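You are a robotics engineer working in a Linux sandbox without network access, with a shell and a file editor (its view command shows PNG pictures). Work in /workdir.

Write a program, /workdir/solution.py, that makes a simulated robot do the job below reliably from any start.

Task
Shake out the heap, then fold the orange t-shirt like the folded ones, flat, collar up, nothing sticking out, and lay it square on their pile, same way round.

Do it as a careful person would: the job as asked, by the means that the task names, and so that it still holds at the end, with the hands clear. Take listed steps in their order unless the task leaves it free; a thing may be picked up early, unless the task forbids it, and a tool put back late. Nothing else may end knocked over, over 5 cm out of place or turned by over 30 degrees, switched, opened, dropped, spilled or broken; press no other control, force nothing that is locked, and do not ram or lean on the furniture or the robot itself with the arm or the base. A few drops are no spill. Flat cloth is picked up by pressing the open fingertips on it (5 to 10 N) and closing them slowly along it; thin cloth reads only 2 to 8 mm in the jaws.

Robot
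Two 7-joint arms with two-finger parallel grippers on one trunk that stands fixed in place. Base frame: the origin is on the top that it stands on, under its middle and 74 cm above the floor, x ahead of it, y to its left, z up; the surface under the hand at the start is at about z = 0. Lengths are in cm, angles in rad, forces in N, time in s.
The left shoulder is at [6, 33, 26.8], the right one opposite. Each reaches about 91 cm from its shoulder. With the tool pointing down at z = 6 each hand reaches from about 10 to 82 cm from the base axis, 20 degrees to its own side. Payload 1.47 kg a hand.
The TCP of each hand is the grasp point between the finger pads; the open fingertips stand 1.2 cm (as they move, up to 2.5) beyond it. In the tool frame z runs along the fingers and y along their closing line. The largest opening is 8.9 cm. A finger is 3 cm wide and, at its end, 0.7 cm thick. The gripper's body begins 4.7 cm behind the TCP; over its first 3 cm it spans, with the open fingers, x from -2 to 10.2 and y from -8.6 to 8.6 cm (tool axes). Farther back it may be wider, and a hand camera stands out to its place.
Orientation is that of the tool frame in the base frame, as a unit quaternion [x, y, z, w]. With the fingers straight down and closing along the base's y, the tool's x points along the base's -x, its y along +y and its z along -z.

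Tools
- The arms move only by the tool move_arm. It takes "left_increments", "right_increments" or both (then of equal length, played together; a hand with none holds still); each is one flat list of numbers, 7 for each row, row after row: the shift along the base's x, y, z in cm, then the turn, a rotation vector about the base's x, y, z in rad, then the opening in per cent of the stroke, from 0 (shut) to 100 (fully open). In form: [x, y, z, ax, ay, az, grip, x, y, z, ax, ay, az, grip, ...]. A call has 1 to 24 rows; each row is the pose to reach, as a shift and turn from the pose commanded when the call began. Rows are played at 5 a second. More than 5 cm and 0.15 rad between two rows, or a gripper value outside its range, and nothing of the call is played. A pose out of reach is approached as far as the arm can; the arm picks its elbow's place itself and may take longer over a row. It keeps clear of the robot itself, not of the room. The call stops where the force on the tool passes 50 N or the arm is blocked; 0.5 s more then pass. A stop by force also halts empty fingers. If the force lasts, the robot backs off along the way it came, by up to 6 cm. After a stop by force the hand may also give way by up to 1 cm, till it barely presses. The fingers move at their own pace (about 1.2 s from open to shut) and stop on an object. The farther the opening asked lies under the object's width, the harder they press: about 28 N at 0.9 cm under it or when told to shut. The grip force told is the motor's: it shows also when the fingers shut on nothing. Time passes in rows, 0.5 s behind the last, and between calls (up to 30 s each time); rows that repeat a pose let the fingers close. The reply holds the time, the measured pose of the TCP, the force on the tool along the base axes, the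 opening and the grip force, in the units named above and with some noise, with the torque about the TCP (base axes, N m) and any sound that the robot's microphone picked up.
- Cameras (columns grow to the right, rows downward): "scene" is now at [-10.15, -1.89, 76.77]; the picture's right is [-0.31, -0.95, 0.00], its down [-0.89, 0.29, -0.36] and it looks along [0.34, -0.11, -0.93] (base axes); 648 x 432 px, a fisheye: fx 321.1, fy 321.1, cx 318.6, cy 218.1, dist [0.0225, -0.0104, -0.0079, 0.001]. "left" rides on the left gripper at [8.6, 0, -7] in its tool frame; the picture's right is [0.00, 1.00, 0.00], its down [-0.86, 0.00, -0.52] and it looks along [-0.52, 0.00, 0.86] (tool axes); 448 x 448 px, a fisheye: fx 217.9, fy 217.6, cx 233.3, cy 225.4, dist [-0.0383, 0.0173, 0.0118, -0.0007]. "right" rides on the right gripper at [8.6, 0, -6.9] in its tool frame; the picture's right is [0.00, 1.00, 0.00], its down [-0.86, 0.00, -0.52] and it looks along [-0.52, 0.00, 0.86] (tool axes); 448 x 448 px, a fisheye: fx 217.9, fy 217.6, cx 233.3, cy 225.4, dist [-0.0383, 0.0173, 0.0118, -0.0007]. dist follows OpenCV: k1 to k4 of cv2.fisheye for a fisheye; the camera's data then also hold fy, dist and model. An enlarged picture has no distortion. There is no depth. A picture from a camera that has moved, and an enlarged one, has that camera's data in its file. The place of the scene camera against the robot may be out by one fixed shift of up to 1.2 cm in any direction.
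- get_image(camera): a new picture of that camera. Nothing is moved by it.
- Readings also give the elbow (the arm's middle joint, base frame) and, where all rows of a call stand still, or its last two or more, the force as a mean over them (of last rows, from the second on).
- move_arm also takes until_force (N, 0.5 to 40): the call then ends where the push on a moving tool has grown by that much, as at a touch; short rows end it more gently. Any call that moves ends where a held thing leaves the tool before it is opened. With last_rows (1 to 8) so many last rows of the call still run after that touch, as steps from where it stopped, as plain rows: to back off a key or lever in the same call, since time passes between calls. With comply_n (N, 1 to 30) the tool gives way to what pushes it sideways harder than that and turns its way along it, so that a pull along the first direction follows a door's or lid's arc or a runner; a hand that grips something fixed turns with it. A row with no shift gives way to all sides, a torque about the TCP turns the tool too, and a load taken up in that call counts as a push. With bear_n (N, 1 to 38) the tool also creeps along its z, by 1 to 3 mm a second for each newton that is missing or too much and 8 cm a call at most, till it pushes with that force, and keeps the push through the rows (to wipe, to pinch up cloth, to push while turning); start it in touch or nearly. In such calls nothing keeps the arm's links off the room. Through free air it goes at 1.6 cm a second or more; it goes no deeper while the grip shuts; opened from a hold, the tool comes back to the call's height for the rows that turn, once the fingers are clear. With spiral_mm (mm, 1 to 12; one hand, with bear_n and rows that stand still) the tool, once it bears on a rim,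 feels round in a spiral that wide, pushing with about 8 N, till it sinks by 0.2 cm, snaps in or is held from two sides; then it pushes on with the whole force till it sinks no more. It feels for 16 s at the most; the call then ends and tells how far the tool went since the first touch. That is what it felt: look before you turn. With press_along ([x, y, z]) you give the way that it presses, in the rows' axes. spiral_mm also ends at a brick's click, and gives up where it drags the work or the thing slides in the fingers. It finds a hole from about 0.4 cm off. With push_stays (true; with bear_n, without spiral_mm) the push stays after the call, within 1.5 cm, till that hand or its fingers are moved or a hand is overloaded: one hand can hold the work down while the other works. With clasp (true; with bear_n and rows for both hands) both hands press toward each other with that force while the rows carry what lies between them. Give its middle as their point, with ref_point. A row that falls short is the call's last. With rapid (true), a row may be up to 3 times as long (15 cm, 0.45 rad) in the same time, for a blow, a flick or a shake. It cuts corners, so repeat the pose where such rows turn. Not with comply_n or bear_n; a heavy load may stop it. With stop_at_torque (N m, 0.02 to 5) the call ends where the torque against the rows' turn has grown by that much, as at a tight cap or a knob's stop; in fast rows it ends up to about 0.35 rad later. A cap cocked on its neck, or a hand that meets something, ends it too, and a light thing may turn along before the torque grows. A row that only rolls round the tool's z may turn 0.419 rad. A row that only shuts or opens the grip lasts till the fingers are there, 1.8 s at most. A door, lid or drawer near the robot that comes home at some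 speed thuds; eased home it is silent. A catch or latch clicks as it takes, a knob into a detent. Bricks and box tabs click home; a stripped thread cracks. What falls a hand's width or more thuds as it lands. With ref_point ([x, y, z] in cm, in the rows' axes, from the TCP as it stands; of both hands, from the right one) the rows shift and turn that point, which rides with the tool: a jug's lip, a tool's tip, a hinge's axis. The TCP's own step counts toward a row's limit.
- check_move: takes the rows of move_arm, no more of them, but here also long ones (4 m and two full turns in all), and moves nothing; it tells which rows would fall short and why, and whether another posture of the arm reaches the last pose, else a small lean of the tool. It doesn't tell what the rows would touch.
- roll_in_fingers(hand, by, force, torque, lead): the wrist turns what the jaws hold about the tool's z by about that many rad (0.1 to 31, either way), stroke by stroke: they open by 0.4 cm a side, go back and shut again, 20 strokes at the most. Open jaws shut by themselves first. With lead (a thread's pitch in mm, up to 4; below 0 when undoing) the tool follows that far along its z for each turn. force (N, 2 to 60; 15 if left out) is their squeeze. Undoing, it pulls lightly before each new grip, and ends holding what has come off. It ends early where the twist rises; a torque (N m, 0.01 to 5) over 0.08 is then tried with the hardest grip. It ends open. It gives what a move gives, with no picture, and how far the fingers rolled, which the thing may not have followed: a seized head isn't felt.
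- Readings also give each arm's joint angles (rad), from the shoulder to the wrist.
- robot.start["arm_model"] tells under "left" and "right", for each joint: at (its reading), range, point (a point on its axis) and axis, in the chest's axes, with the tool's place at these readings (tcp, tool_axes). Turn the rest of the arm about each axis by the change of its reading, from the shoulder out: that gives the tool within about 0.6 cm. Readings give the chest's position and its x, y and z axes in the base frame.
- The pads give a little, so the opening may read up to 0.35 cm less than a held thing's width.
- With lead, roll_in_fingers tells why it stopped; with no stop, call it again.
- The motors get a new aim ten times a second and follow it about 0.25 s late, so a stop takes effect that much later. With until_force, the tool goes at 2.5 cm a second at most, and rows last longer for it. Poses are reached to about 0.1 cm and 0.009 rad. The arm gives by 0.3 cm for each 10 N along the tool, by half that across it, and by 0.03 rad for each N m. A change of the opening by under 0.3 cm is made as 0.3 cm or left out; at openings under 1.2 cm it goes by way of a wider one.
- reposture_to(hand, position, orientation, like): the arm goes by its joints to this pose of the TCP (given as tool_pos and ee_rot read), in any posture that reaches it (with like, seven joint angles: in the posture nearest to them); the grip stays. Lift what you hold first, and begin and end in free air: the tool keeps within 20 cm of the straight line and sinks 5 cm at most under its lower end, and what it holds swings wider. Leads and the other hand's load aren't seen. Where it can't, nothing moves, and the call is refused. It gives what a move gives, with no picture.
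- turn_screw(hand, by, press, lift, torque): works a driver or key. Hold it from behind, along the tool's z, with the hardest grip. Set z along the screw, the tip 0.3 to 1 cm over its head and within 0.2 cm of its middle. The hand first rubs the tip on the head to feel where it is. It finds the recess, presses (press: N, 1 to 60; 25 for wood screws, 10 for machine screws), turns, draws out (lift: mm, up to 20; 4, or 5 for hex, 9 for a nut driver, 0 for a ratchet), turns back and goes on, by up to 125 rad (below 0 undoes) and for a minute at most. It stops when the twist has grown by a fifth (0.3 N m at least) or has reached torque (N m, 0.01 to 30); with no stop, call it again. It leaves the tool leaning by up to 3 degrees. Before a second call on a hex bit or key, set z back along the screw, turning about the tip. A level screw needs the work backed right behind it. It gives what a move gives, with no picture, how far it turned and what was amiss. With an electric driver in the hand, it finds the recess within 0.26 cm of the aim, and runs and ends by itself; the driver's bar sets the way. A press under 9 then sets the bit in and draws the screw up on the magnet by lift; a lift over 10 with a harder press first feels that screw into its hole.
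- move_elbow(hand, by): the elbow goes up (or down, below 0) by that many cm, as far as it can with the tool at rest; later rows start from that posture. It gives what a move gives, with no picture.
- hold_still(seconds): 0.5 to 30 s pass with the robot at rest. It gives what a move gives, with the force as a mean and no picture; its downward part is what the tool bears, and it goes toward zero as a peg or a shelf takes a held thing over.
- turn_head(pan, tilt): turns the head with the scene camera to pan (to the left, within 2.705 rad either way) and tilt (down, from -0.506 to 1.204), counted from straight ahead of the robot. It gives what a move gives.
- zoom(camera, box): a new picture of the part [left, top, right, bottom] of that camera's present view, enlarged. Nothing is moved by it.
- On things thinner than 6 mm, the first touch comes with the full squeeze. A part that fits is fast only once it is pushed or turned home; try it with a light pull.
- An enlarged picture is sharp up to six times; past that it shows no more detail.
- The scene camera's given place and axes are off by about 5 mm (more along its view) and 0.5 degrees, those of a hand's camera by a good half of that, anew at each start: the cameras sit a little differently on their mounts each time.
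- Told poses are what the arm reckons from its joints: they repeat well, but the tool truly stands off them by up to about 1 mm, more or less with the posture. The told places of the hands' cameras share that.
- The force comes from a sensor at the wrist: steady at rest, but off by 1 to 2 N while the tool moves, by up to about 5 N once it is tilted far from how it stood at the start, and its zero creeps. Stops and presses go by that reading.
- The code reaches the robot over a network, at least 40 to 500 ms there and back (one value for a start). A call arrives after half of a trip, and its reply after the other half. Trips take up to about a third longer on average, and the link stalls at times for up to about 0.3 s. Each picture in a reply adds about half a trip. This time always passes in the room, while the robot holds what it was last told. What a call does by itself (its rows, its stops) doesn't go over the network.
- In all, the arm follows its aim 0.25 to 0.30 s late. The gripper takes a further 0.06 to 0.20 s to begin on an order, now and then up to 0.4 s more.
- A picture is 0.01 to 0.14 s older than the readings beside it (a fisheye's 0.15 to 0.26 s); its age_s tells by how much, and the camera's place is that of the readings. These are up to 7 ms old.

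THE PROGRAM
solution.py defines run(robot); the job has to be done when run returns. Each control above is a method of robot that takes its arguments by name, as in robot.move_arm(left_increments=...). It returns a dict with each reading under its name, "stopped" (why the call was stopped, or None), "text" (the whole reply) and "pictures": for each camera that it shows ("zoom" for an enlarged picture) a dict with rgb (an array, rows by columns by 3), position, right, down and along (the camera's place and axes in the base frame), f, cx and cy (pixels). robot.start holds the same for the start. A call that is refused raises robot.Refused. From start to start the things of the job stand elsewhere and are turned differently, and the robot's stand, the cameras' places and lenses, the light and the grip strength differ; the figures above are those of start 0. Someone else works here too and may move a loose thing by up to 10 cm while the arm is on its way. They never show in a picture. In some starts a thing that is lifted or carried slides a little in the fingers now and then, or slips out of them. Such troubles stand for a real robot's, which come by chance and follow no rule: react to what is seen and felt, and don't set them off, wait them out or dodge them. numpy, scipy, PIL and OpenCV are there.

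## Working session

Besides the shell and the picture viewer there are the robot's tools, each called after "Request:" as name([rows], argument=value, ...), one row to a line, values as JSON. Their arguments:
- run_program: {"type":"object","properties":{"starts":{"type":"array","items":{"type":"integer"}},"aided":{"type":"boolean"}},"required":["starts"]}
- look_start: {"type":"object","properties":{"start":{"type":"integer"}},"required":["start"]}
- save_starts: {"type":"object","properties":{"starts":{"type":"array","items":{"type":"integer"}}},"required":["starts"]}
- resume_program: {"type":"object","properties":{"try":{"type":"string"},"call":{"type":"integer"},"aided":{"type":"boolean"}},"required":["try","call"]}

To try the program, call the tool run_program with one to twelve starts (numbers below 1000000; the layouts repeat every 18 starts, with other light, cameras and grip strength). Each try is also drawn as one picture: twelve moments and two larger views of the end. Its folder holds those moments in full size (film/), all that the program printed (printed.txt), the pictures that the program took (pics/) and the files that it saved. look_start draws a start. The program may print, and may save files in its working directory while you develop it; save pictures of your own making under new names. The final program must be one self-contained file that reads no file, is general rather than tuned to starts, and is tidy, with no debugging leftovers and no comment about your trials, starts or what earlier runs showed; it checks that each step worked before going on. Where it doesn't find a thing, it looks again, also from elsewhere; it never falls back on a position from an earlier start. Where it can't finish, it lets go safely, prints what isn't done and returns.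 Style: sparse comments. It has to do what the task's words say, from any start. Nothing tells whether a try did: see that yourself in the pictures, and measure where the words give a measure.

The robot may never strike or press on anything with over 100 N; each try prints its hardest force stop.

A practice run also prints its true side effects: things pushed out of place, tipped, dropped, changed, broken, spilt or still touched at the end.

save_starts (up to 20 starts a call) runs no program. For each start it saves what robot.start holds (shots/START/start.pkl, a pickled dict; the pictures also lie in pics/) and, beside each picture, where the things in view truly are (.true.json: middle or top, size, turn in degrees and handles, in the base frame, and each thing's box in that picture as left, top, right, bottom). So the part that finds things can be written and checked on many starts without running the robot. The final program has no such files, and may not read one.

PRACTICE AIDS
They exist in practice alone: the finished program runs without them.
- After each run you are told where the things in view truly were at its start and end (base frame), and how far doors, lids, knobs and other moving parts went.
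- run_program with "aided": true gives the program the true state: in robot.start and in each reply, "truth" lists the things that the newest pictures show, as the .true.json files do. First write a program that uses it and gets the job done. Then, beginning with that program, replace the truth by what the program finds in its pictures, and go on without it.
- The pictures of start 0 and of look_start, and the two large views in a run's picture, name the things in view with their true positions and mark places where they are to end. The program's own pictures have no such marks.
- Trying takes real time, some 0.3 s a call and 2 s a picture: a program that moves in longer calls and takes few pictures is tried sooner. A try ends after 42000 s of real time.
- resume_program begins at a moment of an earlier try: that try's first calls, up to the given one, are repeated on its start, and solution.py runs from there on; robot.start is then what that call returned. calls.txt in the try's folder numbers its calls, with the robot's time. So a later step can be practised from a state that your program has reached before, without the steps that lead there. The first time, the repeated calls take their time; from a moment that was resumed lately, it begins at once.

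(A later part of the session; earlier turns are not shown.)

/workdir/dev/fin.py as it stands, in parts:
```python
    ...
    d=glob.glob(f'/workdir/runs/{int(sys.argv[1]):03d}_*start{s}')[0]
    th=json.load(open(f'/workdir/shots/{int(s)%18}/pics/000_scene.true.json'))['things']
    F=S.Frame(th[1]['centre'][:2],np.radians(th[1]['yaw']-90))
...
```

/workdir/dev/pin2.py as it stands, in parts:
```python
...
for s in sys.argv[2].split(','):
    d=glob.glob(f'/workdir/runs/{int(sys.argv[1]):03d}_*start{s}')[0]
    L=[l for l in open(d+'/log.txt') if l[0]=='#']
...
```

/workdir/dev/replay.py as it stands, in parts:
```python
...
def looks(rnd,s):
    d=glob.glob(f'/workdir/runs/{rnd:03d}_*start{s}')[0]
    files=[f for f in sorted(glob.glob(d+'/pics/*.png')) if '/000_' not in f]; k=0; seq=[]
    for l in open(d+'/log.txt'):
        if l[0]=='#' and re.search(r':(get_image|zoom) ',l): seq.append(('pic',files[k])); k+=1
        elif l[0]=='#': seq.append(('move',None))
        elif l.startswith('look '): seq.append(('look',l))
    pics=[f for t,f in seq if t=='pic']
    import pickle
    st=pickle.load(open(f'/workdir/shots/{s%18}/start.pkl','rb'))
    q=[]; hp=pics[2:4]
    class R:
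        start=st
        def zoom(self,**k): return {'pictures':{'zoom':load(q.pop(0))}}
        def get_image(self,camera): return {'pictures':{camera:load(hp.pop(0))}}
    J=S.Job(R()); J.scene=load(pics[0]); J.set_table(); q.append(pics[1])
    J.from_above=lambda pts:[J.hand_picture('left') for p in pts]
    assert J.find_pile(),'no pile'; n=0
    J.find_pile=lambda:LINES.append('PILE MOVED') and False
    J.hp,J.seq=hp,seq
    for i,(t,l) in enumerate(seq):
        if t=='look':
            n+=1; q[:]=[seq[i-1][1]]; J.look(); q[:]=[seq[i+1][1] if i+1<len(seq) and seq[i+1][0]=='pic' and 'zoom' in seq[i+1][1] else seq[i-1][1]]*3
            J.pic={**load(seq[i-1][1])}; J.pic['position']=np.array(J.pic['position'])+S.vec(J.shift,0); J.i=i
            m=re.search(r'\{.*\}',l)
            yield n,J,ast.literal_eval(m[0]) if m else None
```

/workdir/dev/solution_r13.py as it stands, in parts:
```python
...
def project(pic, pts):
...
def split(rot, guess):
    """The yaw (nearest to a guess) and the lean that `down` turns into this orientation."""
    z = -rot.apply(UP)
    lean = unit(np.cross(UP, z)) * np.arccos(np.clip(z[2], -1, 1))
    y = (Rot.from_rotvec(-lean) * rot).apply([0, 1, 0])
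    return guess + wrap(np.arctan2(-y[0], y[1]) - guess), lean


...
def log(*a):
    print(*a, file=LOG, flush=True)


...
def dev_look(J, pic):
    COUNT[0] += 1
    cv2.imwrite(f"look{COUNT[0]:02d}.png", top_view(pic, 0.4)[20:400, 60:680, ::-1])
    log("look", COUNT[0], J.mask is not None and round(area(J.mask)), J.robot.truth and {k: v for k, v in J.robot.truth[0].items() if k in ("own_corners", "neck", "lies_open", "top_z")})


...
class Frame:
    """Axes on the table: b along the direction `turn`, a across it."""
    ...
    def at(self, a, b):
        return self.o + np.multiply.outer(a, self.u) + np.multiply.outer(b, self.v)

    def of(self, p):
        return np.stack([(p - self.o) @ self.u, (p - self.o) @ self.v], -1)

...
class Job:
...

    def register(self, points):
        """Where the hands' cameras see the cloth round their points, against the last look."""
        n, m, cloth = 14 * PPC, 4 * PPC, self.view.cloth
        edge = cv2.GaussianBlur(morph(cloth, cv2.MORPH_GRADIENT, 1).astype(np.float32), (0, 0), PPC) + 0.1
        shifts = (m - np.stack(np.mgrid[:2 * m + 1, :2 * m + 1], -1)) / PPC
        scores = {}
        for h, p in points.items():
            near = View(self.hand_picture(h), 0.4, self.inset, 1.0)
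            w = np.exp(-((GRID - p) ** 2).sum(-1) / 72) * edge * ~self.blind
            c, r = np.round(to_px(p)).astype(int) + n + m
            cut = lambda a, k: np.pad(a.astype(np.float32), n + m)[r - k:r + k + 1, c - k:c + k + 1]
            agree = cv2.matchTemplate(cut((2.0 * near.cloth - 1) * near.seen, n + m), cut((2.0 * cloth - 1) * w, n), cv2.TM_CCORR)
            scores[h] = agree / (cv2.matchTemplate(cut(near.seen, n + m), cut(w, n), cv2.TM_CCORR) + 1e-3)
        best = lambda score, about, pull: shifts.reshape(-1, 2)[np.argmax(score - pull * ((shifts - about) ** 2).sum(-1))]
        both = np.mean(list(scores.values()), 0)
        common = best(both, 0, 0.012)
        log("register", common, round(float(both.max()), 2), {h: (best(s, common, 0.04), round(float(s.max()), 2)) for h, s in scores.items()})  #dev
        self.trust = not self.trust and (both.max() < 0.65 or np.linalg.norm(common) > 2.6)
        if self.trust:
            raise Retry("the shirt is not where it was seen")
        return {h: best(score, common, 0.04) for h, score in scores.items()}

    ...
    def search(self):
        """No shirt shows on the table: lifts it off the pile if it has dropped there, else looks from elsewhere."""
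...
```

View /workdir/pics/m.png

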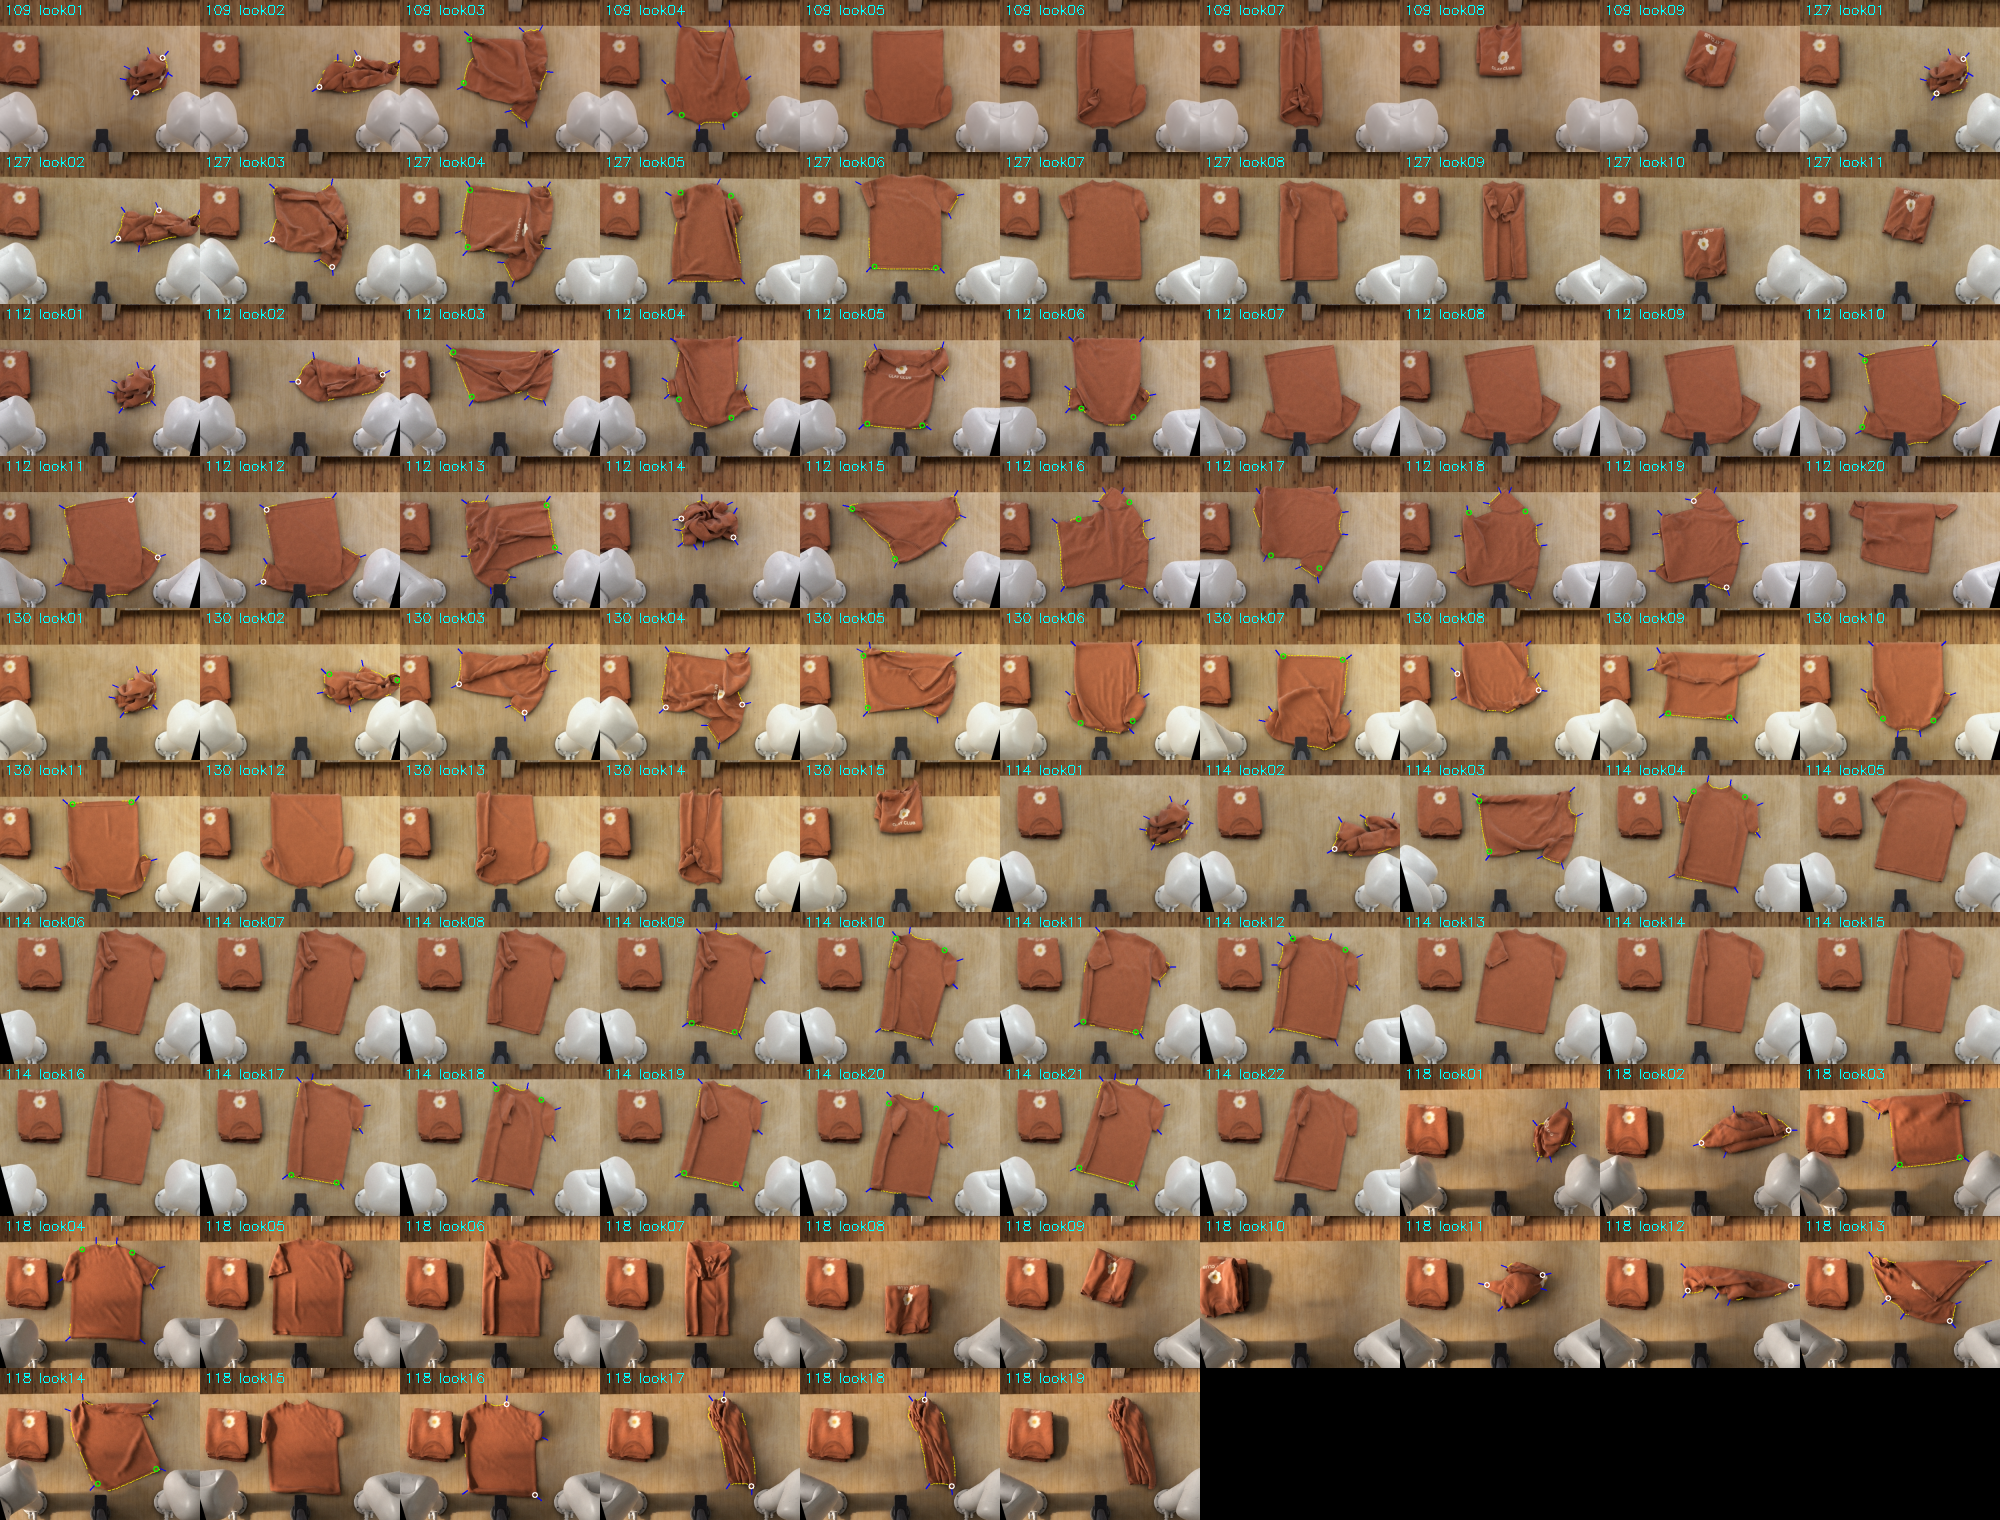

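```bash
cd /workdir/runs; for s in 105 107 108 113 115 120; do echo "## $s"; grep -hE "^(look|match|hanging|span|RETRY|TIME|DONE|packet|on pile|Trace|pile|end)" 013_start$s/log.txt | sed -E "s/^end.*'top_z': ([0-9.]+), 'own.*'lies_open': ([0-9.]+).*/END top \1 open \2/; s/\{'top_z.*'lies_open': ([0-9.]+).*/open \1/; s/^pile.*/pile/; s/ ease.*//; s/ over [0-9.]+//; s/hanging/h/" | cut -c1-150 | awk '{printf "%s%s", (/^look/?"\n":" | "), $0}' | cut -c1-260; echo; done
```

```text
## 105
 | pile
look 1 1998 open 1.0 | match () [61.9 -3.3] 3.15 hem 0 off 0.0 sleeve 25.2 bare 0.002
look 2 1497 open 0.79 | match (1,) [62.5  1.1] 3.16 hem 0 off 0.0 sleeve 25.2 bare 0.014
look 3 1039 open 0.54 | match (1, -1) [63.2 -1. ] 3.15 hem 0 off 0.0 sleeve 25.1 bare 0.02
look 4 515 open 0.28 | packet [50.3 -1.4] 3.13 [21.  23.9] bulge 2.1 dent 0.4 spot [0.1 2.7] D 14.6
look 5 508 open 0.26 | packet [42.4 -5.2] -0.08 [20.6 24.9] bulge 0.9 dent 0.6 spot [0.1 4.8] D 17.3 | on pile [-0.3  0.4] 0.0 | packet [47.7 38.1] 0.1 [20.6 23.5] bulge 0.9 dent 0.8 spot [0.2 3.2] D 14.9 | DONE 5 4713 | END top 7.6 open 0.27 | h 32.9 pale 0.0
look 6 374 open 0.21 | match () [33.3 -3.2] -0.34 hem 0 off 0.4 sleeve 14.0 bare 0.699 | h 54.1 pale 0.0
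look 7 735 open 0.38 | match () [31.6  4.1] 4.68 hem 0 off 0.6 sleeve 15.6 bare 0.544 | h 41.4 pale 0.433 | span 32.8 hem
look 8 1120 open 0.58 | match () [70.5 24.6] 3.95 hem 0 off 0.16 sleeve 23.4 bare 0.241 | h 21.8 pale 0.049 | span 51.2 None | RETRY a move was cut short
look 9 645 open 0.33 | match () [ 25.4 -26.8] 0.85 hem 3 off 0.78 sleeve 20.5 bare 0.627 | RETRY the shirt is not where it was seen
look 10 645 open 0.33 | match () [ 25.4 -26.8] 0.85 hem 3 off 0.78 sleeve 20.5 bare 0.627 | h 32.1 pale 0.0 | span 35.1 None
look 11 1236 open 0.65 | match () [73.2 -5.2] 3.06 hem 0 off 0.3 sleeve 18.8 bare 0.228 | h 34.5 pale 0.008 | span 35.1 None
look 12 1428 open 0.74 | match () [73.3 -4.5] 3.07 hem 0 off 0.18 sleeve 20.8 bare 0.149 | h 47.9 pale 0.068 | span 32.5 hem
look 13 1472 open 0.76 | TIME

## 107
 | pile
look 1 1962 open 1.0 | match () [63.3 -7.4] 3.2 hem 0 off 0.0 sleeve 25.2 bare 0.007
look 2 1498 open 0.8 | match (1,) [63.3  0.5] 3.2 hem 0 off 0.0 sleeve 25.2 bare 0.014
look 3 1030 open 0.55 | match (1, -1) [64.7 -1.8] 3.17 hem 0 off 0.0 sleeve 25.1 bare 0.012
look 4 512 open 0.27 | packet [51.9 -2.4] -3.03 [21.6 23.8] bulge 1.1 dent 0.7 spot [-0.9  2.5] D 14.4
look 5 505 open 0.27 | packet [44.4 -6.8] -0.04 [21.1 24.4] bulge 0.6 dent 0.6 spot [-0.6  5. ] D 17.2 | on pile [ 0.  -0.5] -0.07 | packet [45.  33.5] -0.07 [22.2 21.4] bulge 4.4 dent 0.7 spot [-0.8  3.8] D 14.5
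look 6 False open 0.31 | h 33.5 pale 0.0
look 7 498 open 0.27 | match () [22.9  3. ] 5.08 hem 0 off 0.74 sleeve 14.0 bare 0.708 | h 32.6 pale 0.0 | span 36.4 None
look 8 730 open 0.39 | match () [ 53.  -33.7] 1.48 hem 0 off 0.47 sleeve 23.7 bare 0.492 | h 46.4 pale 0.0 | span 26.9 hem
look 9 1402 open 0.75 | match () [66.1 -9. ] 3.04 hem 0 off 0.22 sleeve 14.9 bare 0.195 | h 40.7 pale 0.119 | span 28.7 shoulders
look 10 1697 open 0.91 | match () [60.3 -4. ] 3.08 hem 1.5 off 0.22 sleeve 20.1 bare 0.051 | h 49.7 pale 0.0 | span 31.2 hem
look 11 1716 open 0.9 | match () [62.6 -4.2] 3.13 hem 1.5 off 0.06 sleeve 19.8 bare 0.034
look 12 1420 open 0.76 | match (1,) [63.3  0.7] 3.14 hem 1.5 off 0.0 sleeve 23.1 bare 0.016
look 13 1000 open 0.54 | match (1, -1) [63.7 -1.2] 3.12 hem 0 off 0.03 sleeve 25.1 bare 0.05
look 14 500 open 0.27 | packet [50.5 -0.8] -3.15 [21.2 23.8] bulge 1.1 dent 0.9 spot [-1.7  3.9] D 15.8
look 15 488 open 0.26 | TIME

## 108
 | pile
look 1 1972 open 1.0 | match () [58.3 -4. ] 3.15 hem 0 off 0.02 sleeve 24.9 bare 0.007
look 2 1467 open 0.78 | match (1,) [58.8  1.2] 3.16 hem 0 off 0.03 sleeve 25.2 bare 0.031
look 3 1039 open 0.55 | match (1, -1) [59.6 -0.9] 3.15 hem 0 off 0.0 sleeve 25.1 bare 0.019
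look 4 536 open 0.28 | packet [46.8 -1.1] 3.12 [21.9 24.2] bulge 1.5 dent 0.8 spot [0.4 2.3] D 14.4
look 5 515 open 0.28 | packet [43.4 -8.3] -0.38 [21.8 24.8] bulge 0.6 dent 0.9 spot [0.1 4.7] D 17.1 | on pile [0.  0.5] -0.0 | packet [46.2 37.3] -0.26 [21.5 23.5] bulge 0.8 dent 0.5 spot [0.3 3. ] D 14.8 | DONE 5 4450 | END top 7.5 open 0.3 | h 33.0 pale 0.0
look 6 447 open 0.24 | match () [43.9  7.7] 4.93 hem 0 off 0.75 sleeve 14.0 bare 0.742 | h 52.4 pale 0.0
look 7 689 open 0.37 | match () [ 22.9 -35.1] 0.67 hem 0 off 0.72 sleeve 14.0 bare 0.649 | h 28.2 pale 0.017 | span 54.3 None
look 8 1243 open 0.66 | match () [ 68.3 -28.4] 2.49 hem 1.5 off 0.23 sleeve 21.9 bare 0.31 | h 31.1 pale 0.0 | span 48.2 None
look 9 1318 open 0.69 | match () [19.5 -6.1] -0.03 hem 3 off 0.2 sleeve 24.0 bare 0.238 | h 46.3 pale 0.11 | span 32.9 hem
look 10 1784 open 0.93 | match () [12.7 -2.1] -0.03 hem 1.5 off 0.0 sleeve 22.3 bare 0.017
look 11 1391 open 0.73 | match (-1,) [12.7 -0.3] -0.04 hem 1.5 off 0.0 sleeve 22.3 bare 0.017
look 12 1013 open 0.53 | match (-1, 1) [12.9 -2.7] -0.02 hem 1.5 off 0.0 sleeve 25.1 bare 0.011
look 13 484 open 0.27 | packet [27.7 -3.4] -0.04 [21.2 23.7] bulge 0.7 dent 0.4 spot [-0.4  4.7] D 16.5 | RETRY the shirt is not where it was seen
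look 14 485 open 0.27 | packet [27.7 -3.4] -0.04 [21.2 23.7] bulge 0.7 dent 0.4 spot [-0.4  4.7] D 16.5
look 15 504 open 0.27 | packet [41.9 -7.1] -0.37 [21.  24.7] bulge 0.3 dent 0.2 spot [-0.5  6.1] D 18.4 | on pile [-1.7 -2. ] 1.67 | packet [44.2 39.6] 1.42 [23.7 22.4] bulge 1.2 dent 1.6 spot [0.9 3.1] D 14.3
look 16 False open 0.26 | h 33.0 pale 0.0
look 17 443 open 0.24 | TIME

## 113
 | pile
look 1 1951 open 1.0 | match () [62.4 -2.2] 3.16 hem 0 off 0.0 sleeve 25.1 bare 0.009
look 2 1453 open 0.78 | match (1,) [63.   2.1] 3.18 hem 0 off 0.0 sleeve 24.8 bare 0.032
look 3 1006 open 0.54 | match (1, -1) [64.2 -0.2] 3.16 hem 0 off 0.0 sleeve 25.1 bare 0.033
look 4 495 open 0.27 | packet [51.  0.] -3.08 [20.6 24. ] bulge 1.4 dent 0.6 spot [-0.1  2.5] D 14.5
look 5 500 open 0.26 | packet [44.  -6.2] -0.14 [20.4 24.9] bulge 0.7 dent 0.7 spot [-0.2  4.8] D 17.2 | on pile [-0.5  0.6] -0.02 | packet [48.4 40.2] -0.01 [20.8 23.2] bulge 1.0 dent 0.4 spot [0.  3.2] D 14.8 | DONE 5 4298 | END top 7.2 open 0.28 | h 32.2 pa
look 6 423 open 0.24 | match () [ 63.6 -32.6] 2.1 hem 0 off 0.58 sleeve 18.6 bare 0.738 | h 63.0 pale 0.0
look 7 652 open 0.36 | match () [ 57.3 -38. ] 2.49 hem 0 off 0.79 sleeve 25.2 bare 0.672 | h 21.1 pale 0.057 | span 29.8 None
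look 8 720 open 0.38 | match () [61.4  6.6] 4.05 hem 0 off 0.47 sleeve 14.0 bare 0.569 | RETRY the shirt is not where it was seen
look 9 721 open 0.38 | match () [61.3  6.6] 4.05 hem 0 off 0.47 sleeve 14.0 bare 0.569 | h 26.1 pale 0.068 | span 42.4 None
look 10 1025 open 0.56 | match () [72.4 -8.6] 3.15 hem 1.5 off 0.38 sleeve 14.1 bare 0.422 | h 44.1 pale 0.092 | span 28.9 hem
look 11 1694 open 0.91 | match () [11.4 -2.2] 0.04 hem 1.5 off 0.25 sleeve 21.1 bare 0.052 | h 50.2 pale 0.0 | span 27.0 shoulders
look 12 1724 open 0.91 | match () [16.8 -3.6] 0.03 hem 0 off 0.09 sleeve 22.0 bare 0.06
look 13 1379 open 0.73 | match (-1,) [14.8 -1.9] 0.04 hem 1.5 off 0.0 sleeve 23.7 bare 0.022
look 14 960 open 0.52 | match (-1, 1) [13.8 -4. ] 0.07 hem 3 off 0.0 sleeve 25.1 bare 0.031
look 15 502 open 0.28 | packet [30.2 -2.5] 0.07 [21.5 24.3] bulge 0.4 dent 0.5 spot [1.1 5.6] D 17.8
look 16 500 open 0.28 | match (-1, 1) [16.9  3.6] -0.24 hem 0 off 0.57 sleeve 25.1 bare 0.524 | match (-1,) [25.4  8.4] -0.19 hem 0 off 0.57 sleeve 14.0 bare 0.586 | h 32.2 pale 0.0
look 17 408 open 0.21 | TIME

## 115
 | pile
look 1 2014 open 1.0 | match () [62.6 -2.8] 3.23 hem 0 off 0.0 sleeve 25.2 bare 0.001
look 2 1507 open 0.79 | match (1,) [62.5  5. ] 3.25 hem 0 off 0.0 sleeve 25.2 bare 0.01
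look 3 1042 open 0.54 | match (1, -1) [64.   2.6] 3.22 hem 0 off 0.0 sleeve 25.1 bare 0.017
look 4 523 open 0.27 | packet [52.1  2. ] -3.06 [21. 25.] bulge 1.1 dent 0.7 spot [-0.1  2.6] D 15.1
look 5 516 open 0.27 | packet [43.7 -4.5] 0.02 [20.6 25.5] bulge 0.5 dent 0.6 spot [0.  4.6] D 17.3 | on pile [3.1 1.4] 1.35 | packet [47.2 36.1] 1.49 [25.3 24.5] bulge 3.9 dent 3.4 spot [0.4 2.5] D 14.8
look 6 264 open 0.39 | h 33.6 pale 0.0
look 7 473 open 0.25 | match () [ 27.6 -11. ] 6.28 hem 0 off 0.53 sleeve 14.0 bare 0.655 | h 25.5 pale 0.005 | span 44.2 None
look 8 1035 open 0.54 | match () [63.7  7.3] 4.03 hem 1.5 off 0.27 sleeve 14.0 bare 0.396 | RETRY the cloth slipped out
look 9 285 open 0.14 | match () [ 49. -17.] 1.58 hem 0 off 0.41 sleeve 14.0 bare 0.821 | h 41.8 pale 0.0
look 10 692 open 0.35 | match () [28.7  4.4] 4.76 hem 0 off 0.7 sleeve 17.1 bare 0.573 | h 32.3 pale 0.011 | span 44.9 None
look 11 1120 open 0.58 | match () [ 25.8 -18.4] 0.16 hem 3 off 0.32 sleeve 14.0 bare 0.225 | h 48.1 pale 0.0 | span 32.0 hem
look 12 1803 open 0.93 | match () [64.  -4.6] 3.13 hem 1.5 off 0.0 sleeve 21.7 bare 0.02
look 13 1512 open 0.78 | match (1,) [65.   0.3] 3.14 hem 1.5 off 0.05 sleeve 25.2 bare 0.012
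look 14 1054 open 0.55 | match (1, -1) [65.8 -1.4] 3.13 hem 0 off 0.05 sleeve 25.1 bare 0.009 | RETRY a move was cut short
look 15 551 open 0.29 | TIME

## 120
 | pile
look 1 1955 open 1.0 | match () [63.9 -1.4] 3.17 hem 0 off 0.0 sleeve 25.0 bare 0.008 | h 44.9 pale 0.0 | span 32.3 hem
look 2 1781 open 0.95 | match () [64.5 -2.4] 3.12 hem 1.5 off 0.0 sleeve 21.8 bare 0.017 | h 40.7 pale 0.099 | span 28.1 shoulders
look 3 1776 open 0.95 | match () [63.  -2.9] 3.14 hem 1.5 off 0.0 sleeve 21.7 bare 0.028
look 4 1419 open 0.76 | match (1,) [63.6  0.6] 3.15 hem 1.5 off 0.03 sleeve 23.2 bare 0.019
look 5 1009 open 0.54 | match (1, -1) [64.1 -1.6] 3.14 hem 1.5 off 0.01 sleeve 25.1 bare 0.024
look 6 520 open 0.27 | packet [50.3 -1.4] -3.12 [21.4 24.2] bulge 1.8 dent 0.6 spot [-1.4  3.2] D 15.3
look 7 506 open 0.27 | packet [44.1 -6.9] -0.18 [21.1 24.7] bulge 0.7 dent 0.7 spot [-1.2  6. ] D 18.3 | on pile [0.6 0.2] -0.01 | packet [47.8 36.7] -0.07 [20.7 23.6] bulge 0.8 dent 0.6 spot [-0.7  4.2] D 16.0 | DONE 7 5289 | END top 7.9 open 0.28
```

```bash
cd /workdir/dev; cat > fin2.py <<'EOF'
"""fin2.py ROUND starts [W]: each check of the stack (top view) with the pile's true box"""
import sys,json,glob,cv2,re,numpy as np,ast
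sys.path.insert(0,'/workdir'); import solution as S
def load(f):
    p=json.load(open(f[:-4]+'.json')); p['rgb']=cv2.imread(f)[...,::-1].copy(); return p
cells=[]; W=int(sys.argv[3]) if len(sys.argv)>3 else 400
for s in sys.argv[2].split(','):
    d=glob.glob(f'/workdir/runs/{int(sys.argv[1]):03d}_*start{s}')[0]
    th=json.load(open(f'/workdir/shots/{int(s)%18}/pics/000_scene.true.json'))['things']
    F=S.Frame(th[1]['centre'][:2],np.radians(th[1]['yaw']-90))
    files=[f for f in sorted(glob.glob(d+'/pics/*.png')) if '/000_' not in f]; k=0
    for l in open(d+'/log.txt'):
        if l[0]=='#' and re.search(r':(get_image|zoom) ',l): k+=1
        elif l.startswith('on pile'):
            p=load(files[k-1])
            a,b=np.meshgrid(np.linspace(-17,17,W),np.linspace(17,-17,W))
            uv=S.project(p,np.dstack([F.at(a,b),np.full(a.shape,5.4)])).astype(np.float32)
            im=cv2.remap(p['rgb'],uv[...,0],uv[...,1],cv2.INTER_CUBIC)[...,::-1].copy()
            px=lambda ab:np.int32((np.array(ab)*[1,-1]+17)*W/34)
            cv2.rectangle(im,px((-10.75,-12.2)),px((10.75,12.2)),(0,255,0),1)
            cv2.putText(im,s,(4,14),0,0.5,(255,255,0),1); cells.append(im)
        elif l.startswith('end ['):
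            t=ast.literal_eval(l[4:])[0]; q=F.of(np.array(t['own_corners'])[:,:2])
            for i,v in enumerate(q): cv2.circle(im,px(v),4,(0,255,255) if i<2 else (255,0,255),-1)
            print(s,'centre',F.of(np.array(t['centre'][:2])).round(1),'corners',F.of(np.array(t['corners'])[:,:2]).round(1).tolist(),'neck',F.of(np.array(t['neck'][:2])).round(1),'top',t['top_z'],t['lies_open'])
n=min(len(cells),2000//W); cells+=[cells[0]*0]*(-len(cells)%n)
cv2.imwrite('/workdir/pics/m.png',np.vstack([np.hstack(cells[i:i+n]) for i in range(0,len(cells),n)]))
EOF
python3 fin2.py 13 109,127,118,105,107,108,113,115,120 400
```

```text
109 centre [-0.   4.5] corners [[14.0, 16.3], [-15.0, 10.7], [-10.8, -11.2], [6.9, -11.0]] neck [ -5.8 -10.5] top 8.4 0.37
127 centre [-0.3  2.1] corners [[10.5, 11.3], [-10.4, 12.3], [-11.1, -9.1], [9.3, -9.9]] neck [ -0.1 -10.4] top 9.2 0.27
105 centre [-0.5  0.9] corners [[8.7, -11.1], [10.5, 11.5], [-10.0, 12.5], [-10.3, -10.9]] neck [ -0.8 -10.7] top 7.6 0.27
108 centre [-0.1  1.4] corners [[10.5, 12.2], [-10.9, 12.6], [-11.6, -8.6], [9.3, -11.6]] neck [ -0.1 -11.7] top 7.5 0.3
113 centre [-0.4  1.2] corners [[8.2, -11.2], [10.4, 11.9], [-10.0, 12.3], [-11.1, -10.2]] neck [ -1.1 -11.4] top 7.2 0.28
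120 centre [0.7 1.3] corners [[11.5, 10.8], [-9.3, 12.3], [-10.6, -8.9], [10.5, -10.0]] neck [ -1.2 -11.5] top 7.9 0.28
```

View /workdir/pics/m.png

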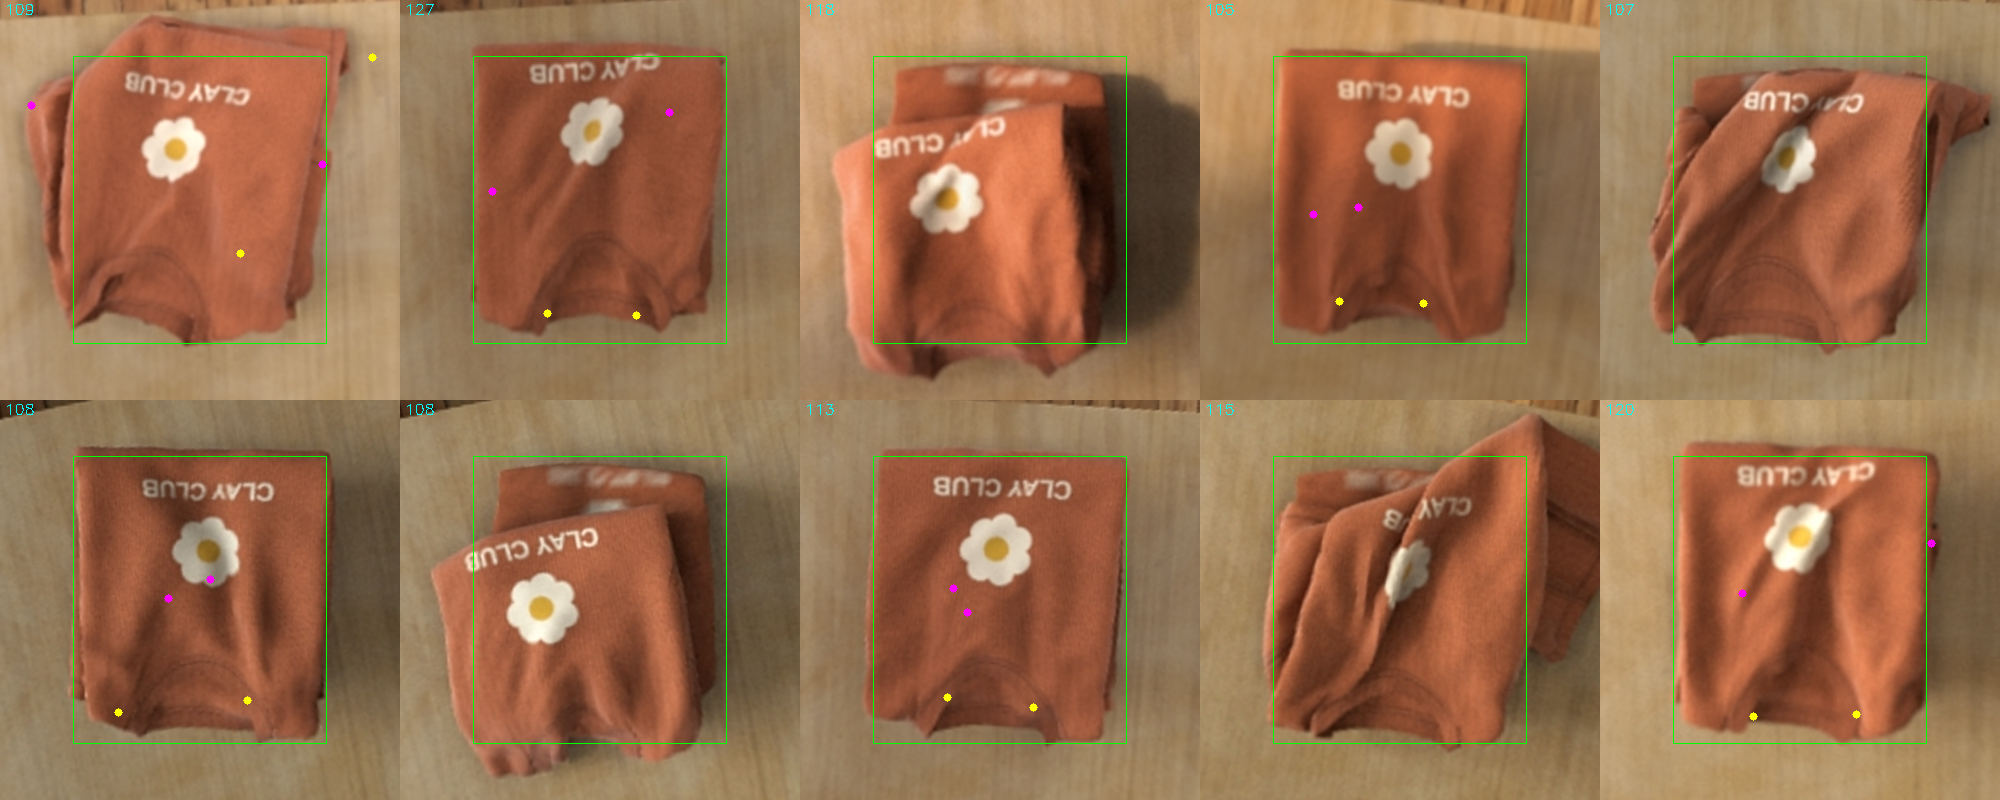

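```bash
cd /workdir/runs; cat > ../dev/carry.py <<'EOF'
"""carry.py ROUND starts: readings of each carry"""
import sys,glob,re
for s in sys.argv[2].split(','):
    L=open(glob.glob(f'/workdir/runs/{int(sys.argv[1]):03d}_*start{s}')[0]+'/log.txt').read().split('\n')
    for i,l in enumerate(L):
        if l.startswith('on pile'):
            j=max(k for k in range(i) if L[k].startswith('packet'))
            print('##',s,L[j][:90],'|',l)
            for m in L[j+1:i]:
                if m.startswith('register'): print('   ',re.sub(r'array|\s+',' ',m)[:130])
                elif re.search(r'(pinch|move|let_go):move',m):
                    print('   ',re.sub(r' j3=[-0-9.]+|:move_arm t=[\d.]+|, real \d+/\d+','',m)[:190])
EOF
python3 ../dev/carry.py 13 109,107,115,118,108,105,113,127,120 | grep -v "^ *#[0-9]* pinch (+[0-9.]*) | l \[[^]]*, 1[34]\.[0-9]\]"
```

```text
## 109 packet [44.1 -5.5] -0.3 [22.  25.2] bulge 0.8 dent 1.1 spot [-1.7  5.3] D 17.9 | on pile [-1.1  1.9] -0.13
    register [-0.4 -0.2] 0.85 {'left': ( ([-1.2, -0.2]), 0.91), 'right': ( ([-0.4, -0.2]), 0.92)}
    #105 pinch (+4.0) | l [34.8, 5.6, 2.9] F[1, 0, 6] o5.59 g2 | r [30.1, -11.3, 3.0] F[0, 0, 0] o5.56 g0 
    #106 pinch (+3.3) | l [34.7, 5.6, 3.3] F[-1, 0, 7] o0.59 g22 | r [30.2, -11.2, 2.8] F[0, -1, 5] o0.32 g28 
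    #107 move (+4.0) | l [49.9, 1.5, 30.8] F[0, -1, -1] o0.44 g18 | r [44.9, -15.3, 30.7] F[0, 0, -1] o0.32 g28 
    #108 move (+5.1) | l [54.4, 46.9, 28.4] F[-1, -1, -1] o0.44 g18 | r [52.8, 29.7, 28.3] F[0, 0, -1] o0.32 g28 
    #109 move (+3.7) | l [34.3, 48.9, 8.0] F[0, 0, 0] o0.41 g18 | r [32.6, 31.6, 8.4] F[0, 0, -1] o0.32 g28 
    #110 let_go (+3.6) | l [29.8, 49.3, 11.0] F[0, 0, -1] o4.4 g0 | r [28.1, 32.0, 11.4] F[0, 0, -1] o4.49 g0 
## 107 packet [44.4 -6.8] -0.04 [21.1 24.4] bulge 0.6 dent 0.6 spot [-0.6  5. ] D 17.2 | on pile [ 0.  -0.5] -0.07
    register [ 0. -0.6] 0.84 {'left': ( ([-0.4, -0.6]), 0.94), 'right': ( ([ 0.4, -0.8]), 0.89)}
    #52 pinch (+3.0) | l [33.6, 1.1, 2.9] F[1, 1, 7] o5.57 g2 | r [33.6, -16.1, 3.0] F[0, 0, 0] o5.5 g0 
    #53 pinch (+3.6) | l [33.6, 1.1, 3.3] F[2, -1, 7] o0.35 g28 | r [33.8, -15.8, 2.9] F[0, 0, 7] o0.48 g28 
    #54 move (+3.2) | l [49.4, 1.1, 29.5] F[0, 1, 0] o0.32 g27 | r [48.8, -15.9, 29.5] F[-1, 0, -1] o0.45 g29 
    #55 move (+3.7) | l [55.1, 41.7, 27.2] F[0, 1, 0] o0.32 g27 | r [55.3, 24.7, 27.1] F[-1, 0, 0] o0.38 g28 
    #56 move (+3.8) | l [35.8, 41.5, 7.8] F[1, 0, 1] o0.32 g28 | r [35.9, 24.6, 8.1] F[1, 0, 2] o0.38 g28 
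    #57 let_go (+3.2) | l [31.2, 41.4, 10.7] F[0, 0, 0] o4.42 g0 | r [31.4, 24.6, 11.1] F[0, 0, 0] o4.42 g0 
## 115 packet [43.7 -4.5] 0.02 [20.6 25.5] bulge 0.5 dent 0.6 spot [0.  4.6] D 17.3 | on pile [3.1 1.4] 1.35
    register [0.4 0.4] 0.9 {'left': ( ([0.2, 0.4]), 0.92), 'right': ( ([0.6, 0.4]), 0.9)}
    #51 pinch (+2.6) | l [32.2, 3.5, 3.0] F[1, 1, 7] o4.95 g2 | r [32.6, -13.0, 3.2] F[-1, -1, 1] o5.04 g0 
    #52 pinch (+2.7) | l [32.2, 3.5, 3.3] F[1, 0, 7] o0.33 g28 | r [32.9, -12.9, 3.2] F[2, 0, 7] o0.36 g27 
    #53 move (+2.6) | l [47.8, 3.5, 31.6] F[0, 0, 0] o0.27 g28 | r [48.1, -13.1, 31.4] F[0, 0, -1] o0.33 g28 
    #54 move (+4.1) | l [55.2, 48.1, 29.1] F[0, 0, 0] o0.27 g28 | r [57.4, 31.9, 29.0] F[0, 0, -1] o0.33 g28 
    #55 move (+3.4) | l [34.4, 45.4, 8.0] F[0, 0, 0] o0.27 g28 | r [36.5, 29.1, 8.3] F[1, 0, 0] o0.33 g28 
    #56 let_go (+2.5) | l [30.4, 44.9, 11.0] F[0, 0, 0] o4.44 g0 | r [32.6, 28.6, 11.3] F[0, 0, 0] o4.47 g0 
## 118 packet [43.  -4.6] -0.32 [22.2 24.8] bulge 0.5 dent 0.7 spot [-0.2  5.3] D 17.7 | on pile [-1.6 -2. ] 1.64
    register [-1. -0.2] 0.94 {'left': ( ([-0.8, -0.2]), 0.95), 'right': ( ([-1., 0.]), 0.98)}
    #104 pinch (+2.3) | l [34.5, 6.8, 2.9] F[1, 0, 6] o5.59 g1 | r [28.5, -10.0, 3.0] F[-1, 1, 3] o5.59 g0 
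    #105 pinch (+2.5) | l [34.6, 6.8, 3.3] F[2, -1, 8] o0.49 g28 | r [28.6, -10.0, 3.1] F[1, 1, 6] o0.49 g28 
    #106 move (+2.6) | l [49.0, 2.5, 30.4] F[0, 0, 0] o0.43 g28 | r [43.6, -14.6, 30.6] F[0, 0, -1] o0.43 g28 
    #107 move (+3.6) | l [50.5, 42.5, 28.0] F[0, -1, 0] o0.43 g28 | r [48.8, 24.8, 27.9] F[0, 1, -1] o0.43 g28 
    #108 move (+3.4) | l [31.1, 44.3, 8.3] F[1, -1, 1] o0.43 g28 | r [29.1, 26.6, 8.5] F[0, 0, 0] o0.43 g28 
    #109 let_go (+2.6) | l [26.6, 44.7, 11.2] F[0, 0, 0] o4.43 g0 | r [24.6, 27.0, 11.4] F[0, 0, -1] o4.43 g0 
## 108 packet [43.4 -8.3] -0.38 [21.8 24.8] bulge 0.6 dent 0.9 spot [0.1 4.7] D 17.1 | on pile [0.  0.5] -0.0
    register [-0.6 0.2] 0.92 {'left': ( ([-0.4, 0.2]), 0.95), 'right': ( ([-0.6, -0.2]), 0.91)}
    #51 pinch (+2.1) | l [35.9, 3.8, 2.8] F[1, 0, 7] o5.6 g2 | r [29.0, -12.9, 3.0] F[0, 0, 2] o5.5 g0 
    #52 pinch (+3.6) | l [35.9, 3.8, 3.3] F[2, 0, 7] o0.48 g28 | r [29.2, -12.8, 3.2] F[1, -1, 7] o0.38 g28 
    #53 move (+3.3) | l [50.2, -1.8, 30.4] F[0, 0, -1] o0.45 g28 | r [43.5, -18.6, 30.2] F[0, 0, -1] o0.35 g27 
    #54 move (+3.8) | l [57.7, 43.1, 27.9] F[0, 0, -1] o0.45 g28 | r [53.2, 25.8, 27.9] F[0, 0, 0] o0.35 g28 
    #55 move (+3.3) | l [38.5, 48.2, 8.0] F[1, 0, 1] o0.38 g28 | r [34.0, 30.8, 8.4] F[1, -1, 1] o0.35 g28 
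    #56 let_go (+2.6) | l [34.1, 49.3, 11.0] F[0, 0, 0] o4.42 g0 | r [29.7, 31.9, 11.3] F[0, 0, 0] o4.48 g0 
## 108 packet [41.9 -7.1] -0.37 [21.  24.7] bulge 0.3 dent 0.2 spot [-0.5  6.1] D 18.4 | on pile [-1.7 -2. ] 1.67
    register [-0.2 0.2] 0.97 {'left': ( ([-0.2, 0.2]), 0.96), 'right': ( ([-0.2, 0.4]), 0.98)}
    #170 pinch (+2.0) | l [34.6, 4.6, 2.9] F[1, 0, 6] o5.73 g1 | r [28.5, -10.8, 3.0] F[0, 0, 4] o5.73 g0 
    #171 pinch (+6.2) | l [34.8, 4.4, 3.4] F[2, -1, 7] o0.77 g25 | r [28.6, -10.8, 3.3] F[0, 0, 8] o0.61 g13 
    #172 move (+2.6) | l [48.8, -1.3, 29.9] F[0, -1, 0] o0.67 g23 | r [43.0, -16.9, 30.0] F[0, 0, 0] o0.48 g28 
    #173 move (+3.7) | l [57.3, 42.5, 27.5] F[0, 0, -1] o0.67 g23 | r [53.2, 26.6, 27.4] F[0, 0, 0] o0.48 g28 
    #174 move (+3.2) | l [38.5, 47.4, 8.0] F[1, 0, 2] o0.64 g22 | r [34.4, 31.5, 8.4] F[1, 0, 1] o0.48 g28 
    #175 let_go (+2.7) | l [33.9, 48.6, 11.0] F[1, 0, 0] o4.45 g0 | r [29.9, 32.7, 11.3] F[0, 0, 0] o4.48 g0 
## 105 packet [42.4 -5.2] -0.08 [20.6 24.9] bulge 0.9 dent 0.6 spot [0.1 4.8] D 17.3 | on pile [-0.3  0.4] 0.0
    register [-0.4 0.4] 0.87 {'left': ( ([-0.8, 0.4]), 0.89), 'right': ( ([-0.2, 0.6]), 0.89)}
    #51 pinch (+3.2) | l [31.4, 3.9, 2.9] F[1, 0, 7] o5.64 g2 | r [30.5, -12.4, 3.0] F[0, 0, 3] o5.48 g0 
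    #52 pinch (+3.4) | l [31.3, 3.8, 3.4] F[1, 0, 8] o0.52 g20 | r [30.7, -12.2, 3.3] F[1, 0, 8] o0.48 g28 
    #53 move (+2.8) | l [46.9, 2.2, 30.1] F[0, 0, 0] o0.48 g19 | r [45.8, -14.0, 29.9] F[0, 0, -1] o0.44 g28 
    #54 move (+4.3) | l [56.8, 46.4, 27.5] F[0, 0, -1] o0.48 g18 | r [58.4, 30.5, 27.6] F[0, 0, -1] o0.44 g28 
    #55 move (+3.5) | l [37.0, 44.4, 7.8] F[1, 0, 2] o0.44 g17 | r [38.5, 28.4, 8.0] F[1, 0, 1] o0.4 g28 
    #56 let_go (+2.8) | l [32.4, 44.0, 10.6] F[0, 0, 0] o4.44 g0 | r [34.0, 28.0, 10.9] F[0, 0, 0] o4.4 g0 
## 113 packet [44.  -6.2] -0.14 [20.4 24.9] bulge 0.7 dent 0.7 spot [-0.2  4.8] D 17.2 | on pile [-0.5  0.6] -0.02
    register [-1.2 0.2] 0.89 {'left': ( ([-1.2, 0.2]), 0.92), 'right': ( ([-1.2, -0.4]), 0.92)}
    #52 pinch (+1.9) | l [33.0, 3.3, 2.9] F[0, 0, 6] o5.62 g1 | r [30.7, -13.4, 3.0] F[0, 0, 2] o5.62 g0 
    #53 pinch (+3.0) | l [33.2, 3.2, 3.3] F[2, 0, 8] o0.79 g17 | r [30.9, -13.2, 3.2] F[2, 1, 8] o0.43 g29 
    #54 move (+2.4) | l [48.4, 1.3, 30.6] F[0, 0, -1] o0.65 g13 | r [46.1, -15.5, 30.5] F[-1, 0, 2] o0.4 g28 
    #55 move (+4.0) | l [57.9, 47.9, 28.2] F[0, 0, -1] o0.61 g12 | r [58.2, 31.3, 28.1] F[-2, 0, 2] o0.4 g28 
    #56 move (+3.4) | l [38.0, 47.6, 8.3] F[1, 0, 1] o0.5 g28 | r [38.2, 30.9, 8.6] F[1, 0, 1] o0.36 g28 
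    #57 let_go (+3.2) | l [33.5, 47.6, 11.1] F[0, 0, 0] o4.39 g0 | r [33.7, 30.9, 11.6] F[0, 0, 0] o4.46 g0 
## 127 packet [42.6 -4.6] -0.26 [21.1 25. ] bulge 0.7 dent 0.5 spot [-0.6  5.1] D 17.6 | on pile [-0.2  0.8] 0.03
    register [0. 1.] 0.9 {'left': ( ([0.2, 1.4]), 0.93), 'right': ( ([0. , 0.8]), 0.93)}
    #134 pinch (+2.0) | l [34.2, 7.5, 2.9] F[0, -1, 5] o5.61 g1 | r [29.5, -9.4, 3.0] F[0, 0, 2] o5.52 g0 
    #135 pinch (+2.9) | l [34.3, 7.4, 3.3] F[2, 0, 7] o0.59 g28 | r [29.6, -9.3, 3.1] F[1, 0, 7] o0.4 g28 
    #136 move (+2.6) | l [48.7, 2.5, 30.2] F[-1, 1, -3] o0.53 g28 | r [44.4, -14.5, 30.2] F[0, 0, 0] o0.35 g28 
    #137 move (+3.6) | l [54.7, 47.1, 27.8] F[-2, 2, -5] o0.53 g28 | r [53.1, 29.7, 27.8] F[0, 0, 0] o0.35 g28 
    #138 move (+4.1) | l [34.7, 48.9, 7.9] F[2, 0, 2] o0.53 g28 | r [33.3, 31.6, 8.1] F[1, 0, 1] o0.35 g27 
    #139 let_go (+3.2) | l [30.2, 49.2, 10.7] F[0, 1, -2] o4.44 g0 | r [28.7, 31.9, 11.2] F[0, 0, 0] o4.49 g0 
## 120 packet [44.1 -6.9] -0.18 [21.1 24.7] bulge 0.7 dent 0.7 spot [-1.2  6. ] D 18.3 | on pile [0.6 0.2] -0.01
    register [-0.8 -0.2] 0.92 {'left': ( ([-1., 0.]), 0.93), 'right': ( ([-0.8, -0.2]), 0.93)}
    #81 pinch (+2.1) | l [33.9, 3.0, 2.8] F[1, 1, 6] o5.67 g2 | r [31.0, -13.8, 3.1] F[1, 0, 5] o5.59 g1 
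    #82 pinch (+2.9) | l [33.9, 2.9, 3.3] F[2, -1, 7] o0.68 g16 | r [31.1, -13.8, 3.4] F[1, 0, 8] o0.57 g17 
    #83 move (+2.5) | l [49.1, 0.6, 30.8] F[0, 0, -1] o0.51 g28 | r [46.3, -16.3, 30.8] F[0, 0, 1] o0.43 g28 
    #84 move (+3.9) | l [58.1, 44.8, 28.4] F[0, 0, 0] o0.51 g27 | r [57.2, 27.8, 28.4] F[0, -1, 1] o0.43 g28 
    #85 move (+3.2) | l [38.4, 45.9, 8.7] F[1, 0, 0] o0.51 g28 | r [37.6, 28.9, 9.0] F[0, 0, 0] o0.41 g28 
    #86 let_go (+2.5) | l [33.8, 46.0, 11.7] F[0, 0, 0] o4.4 g0 | r [33.0, 29.1, 12.0] F[0, 0, 0] o4.4 g0 
```

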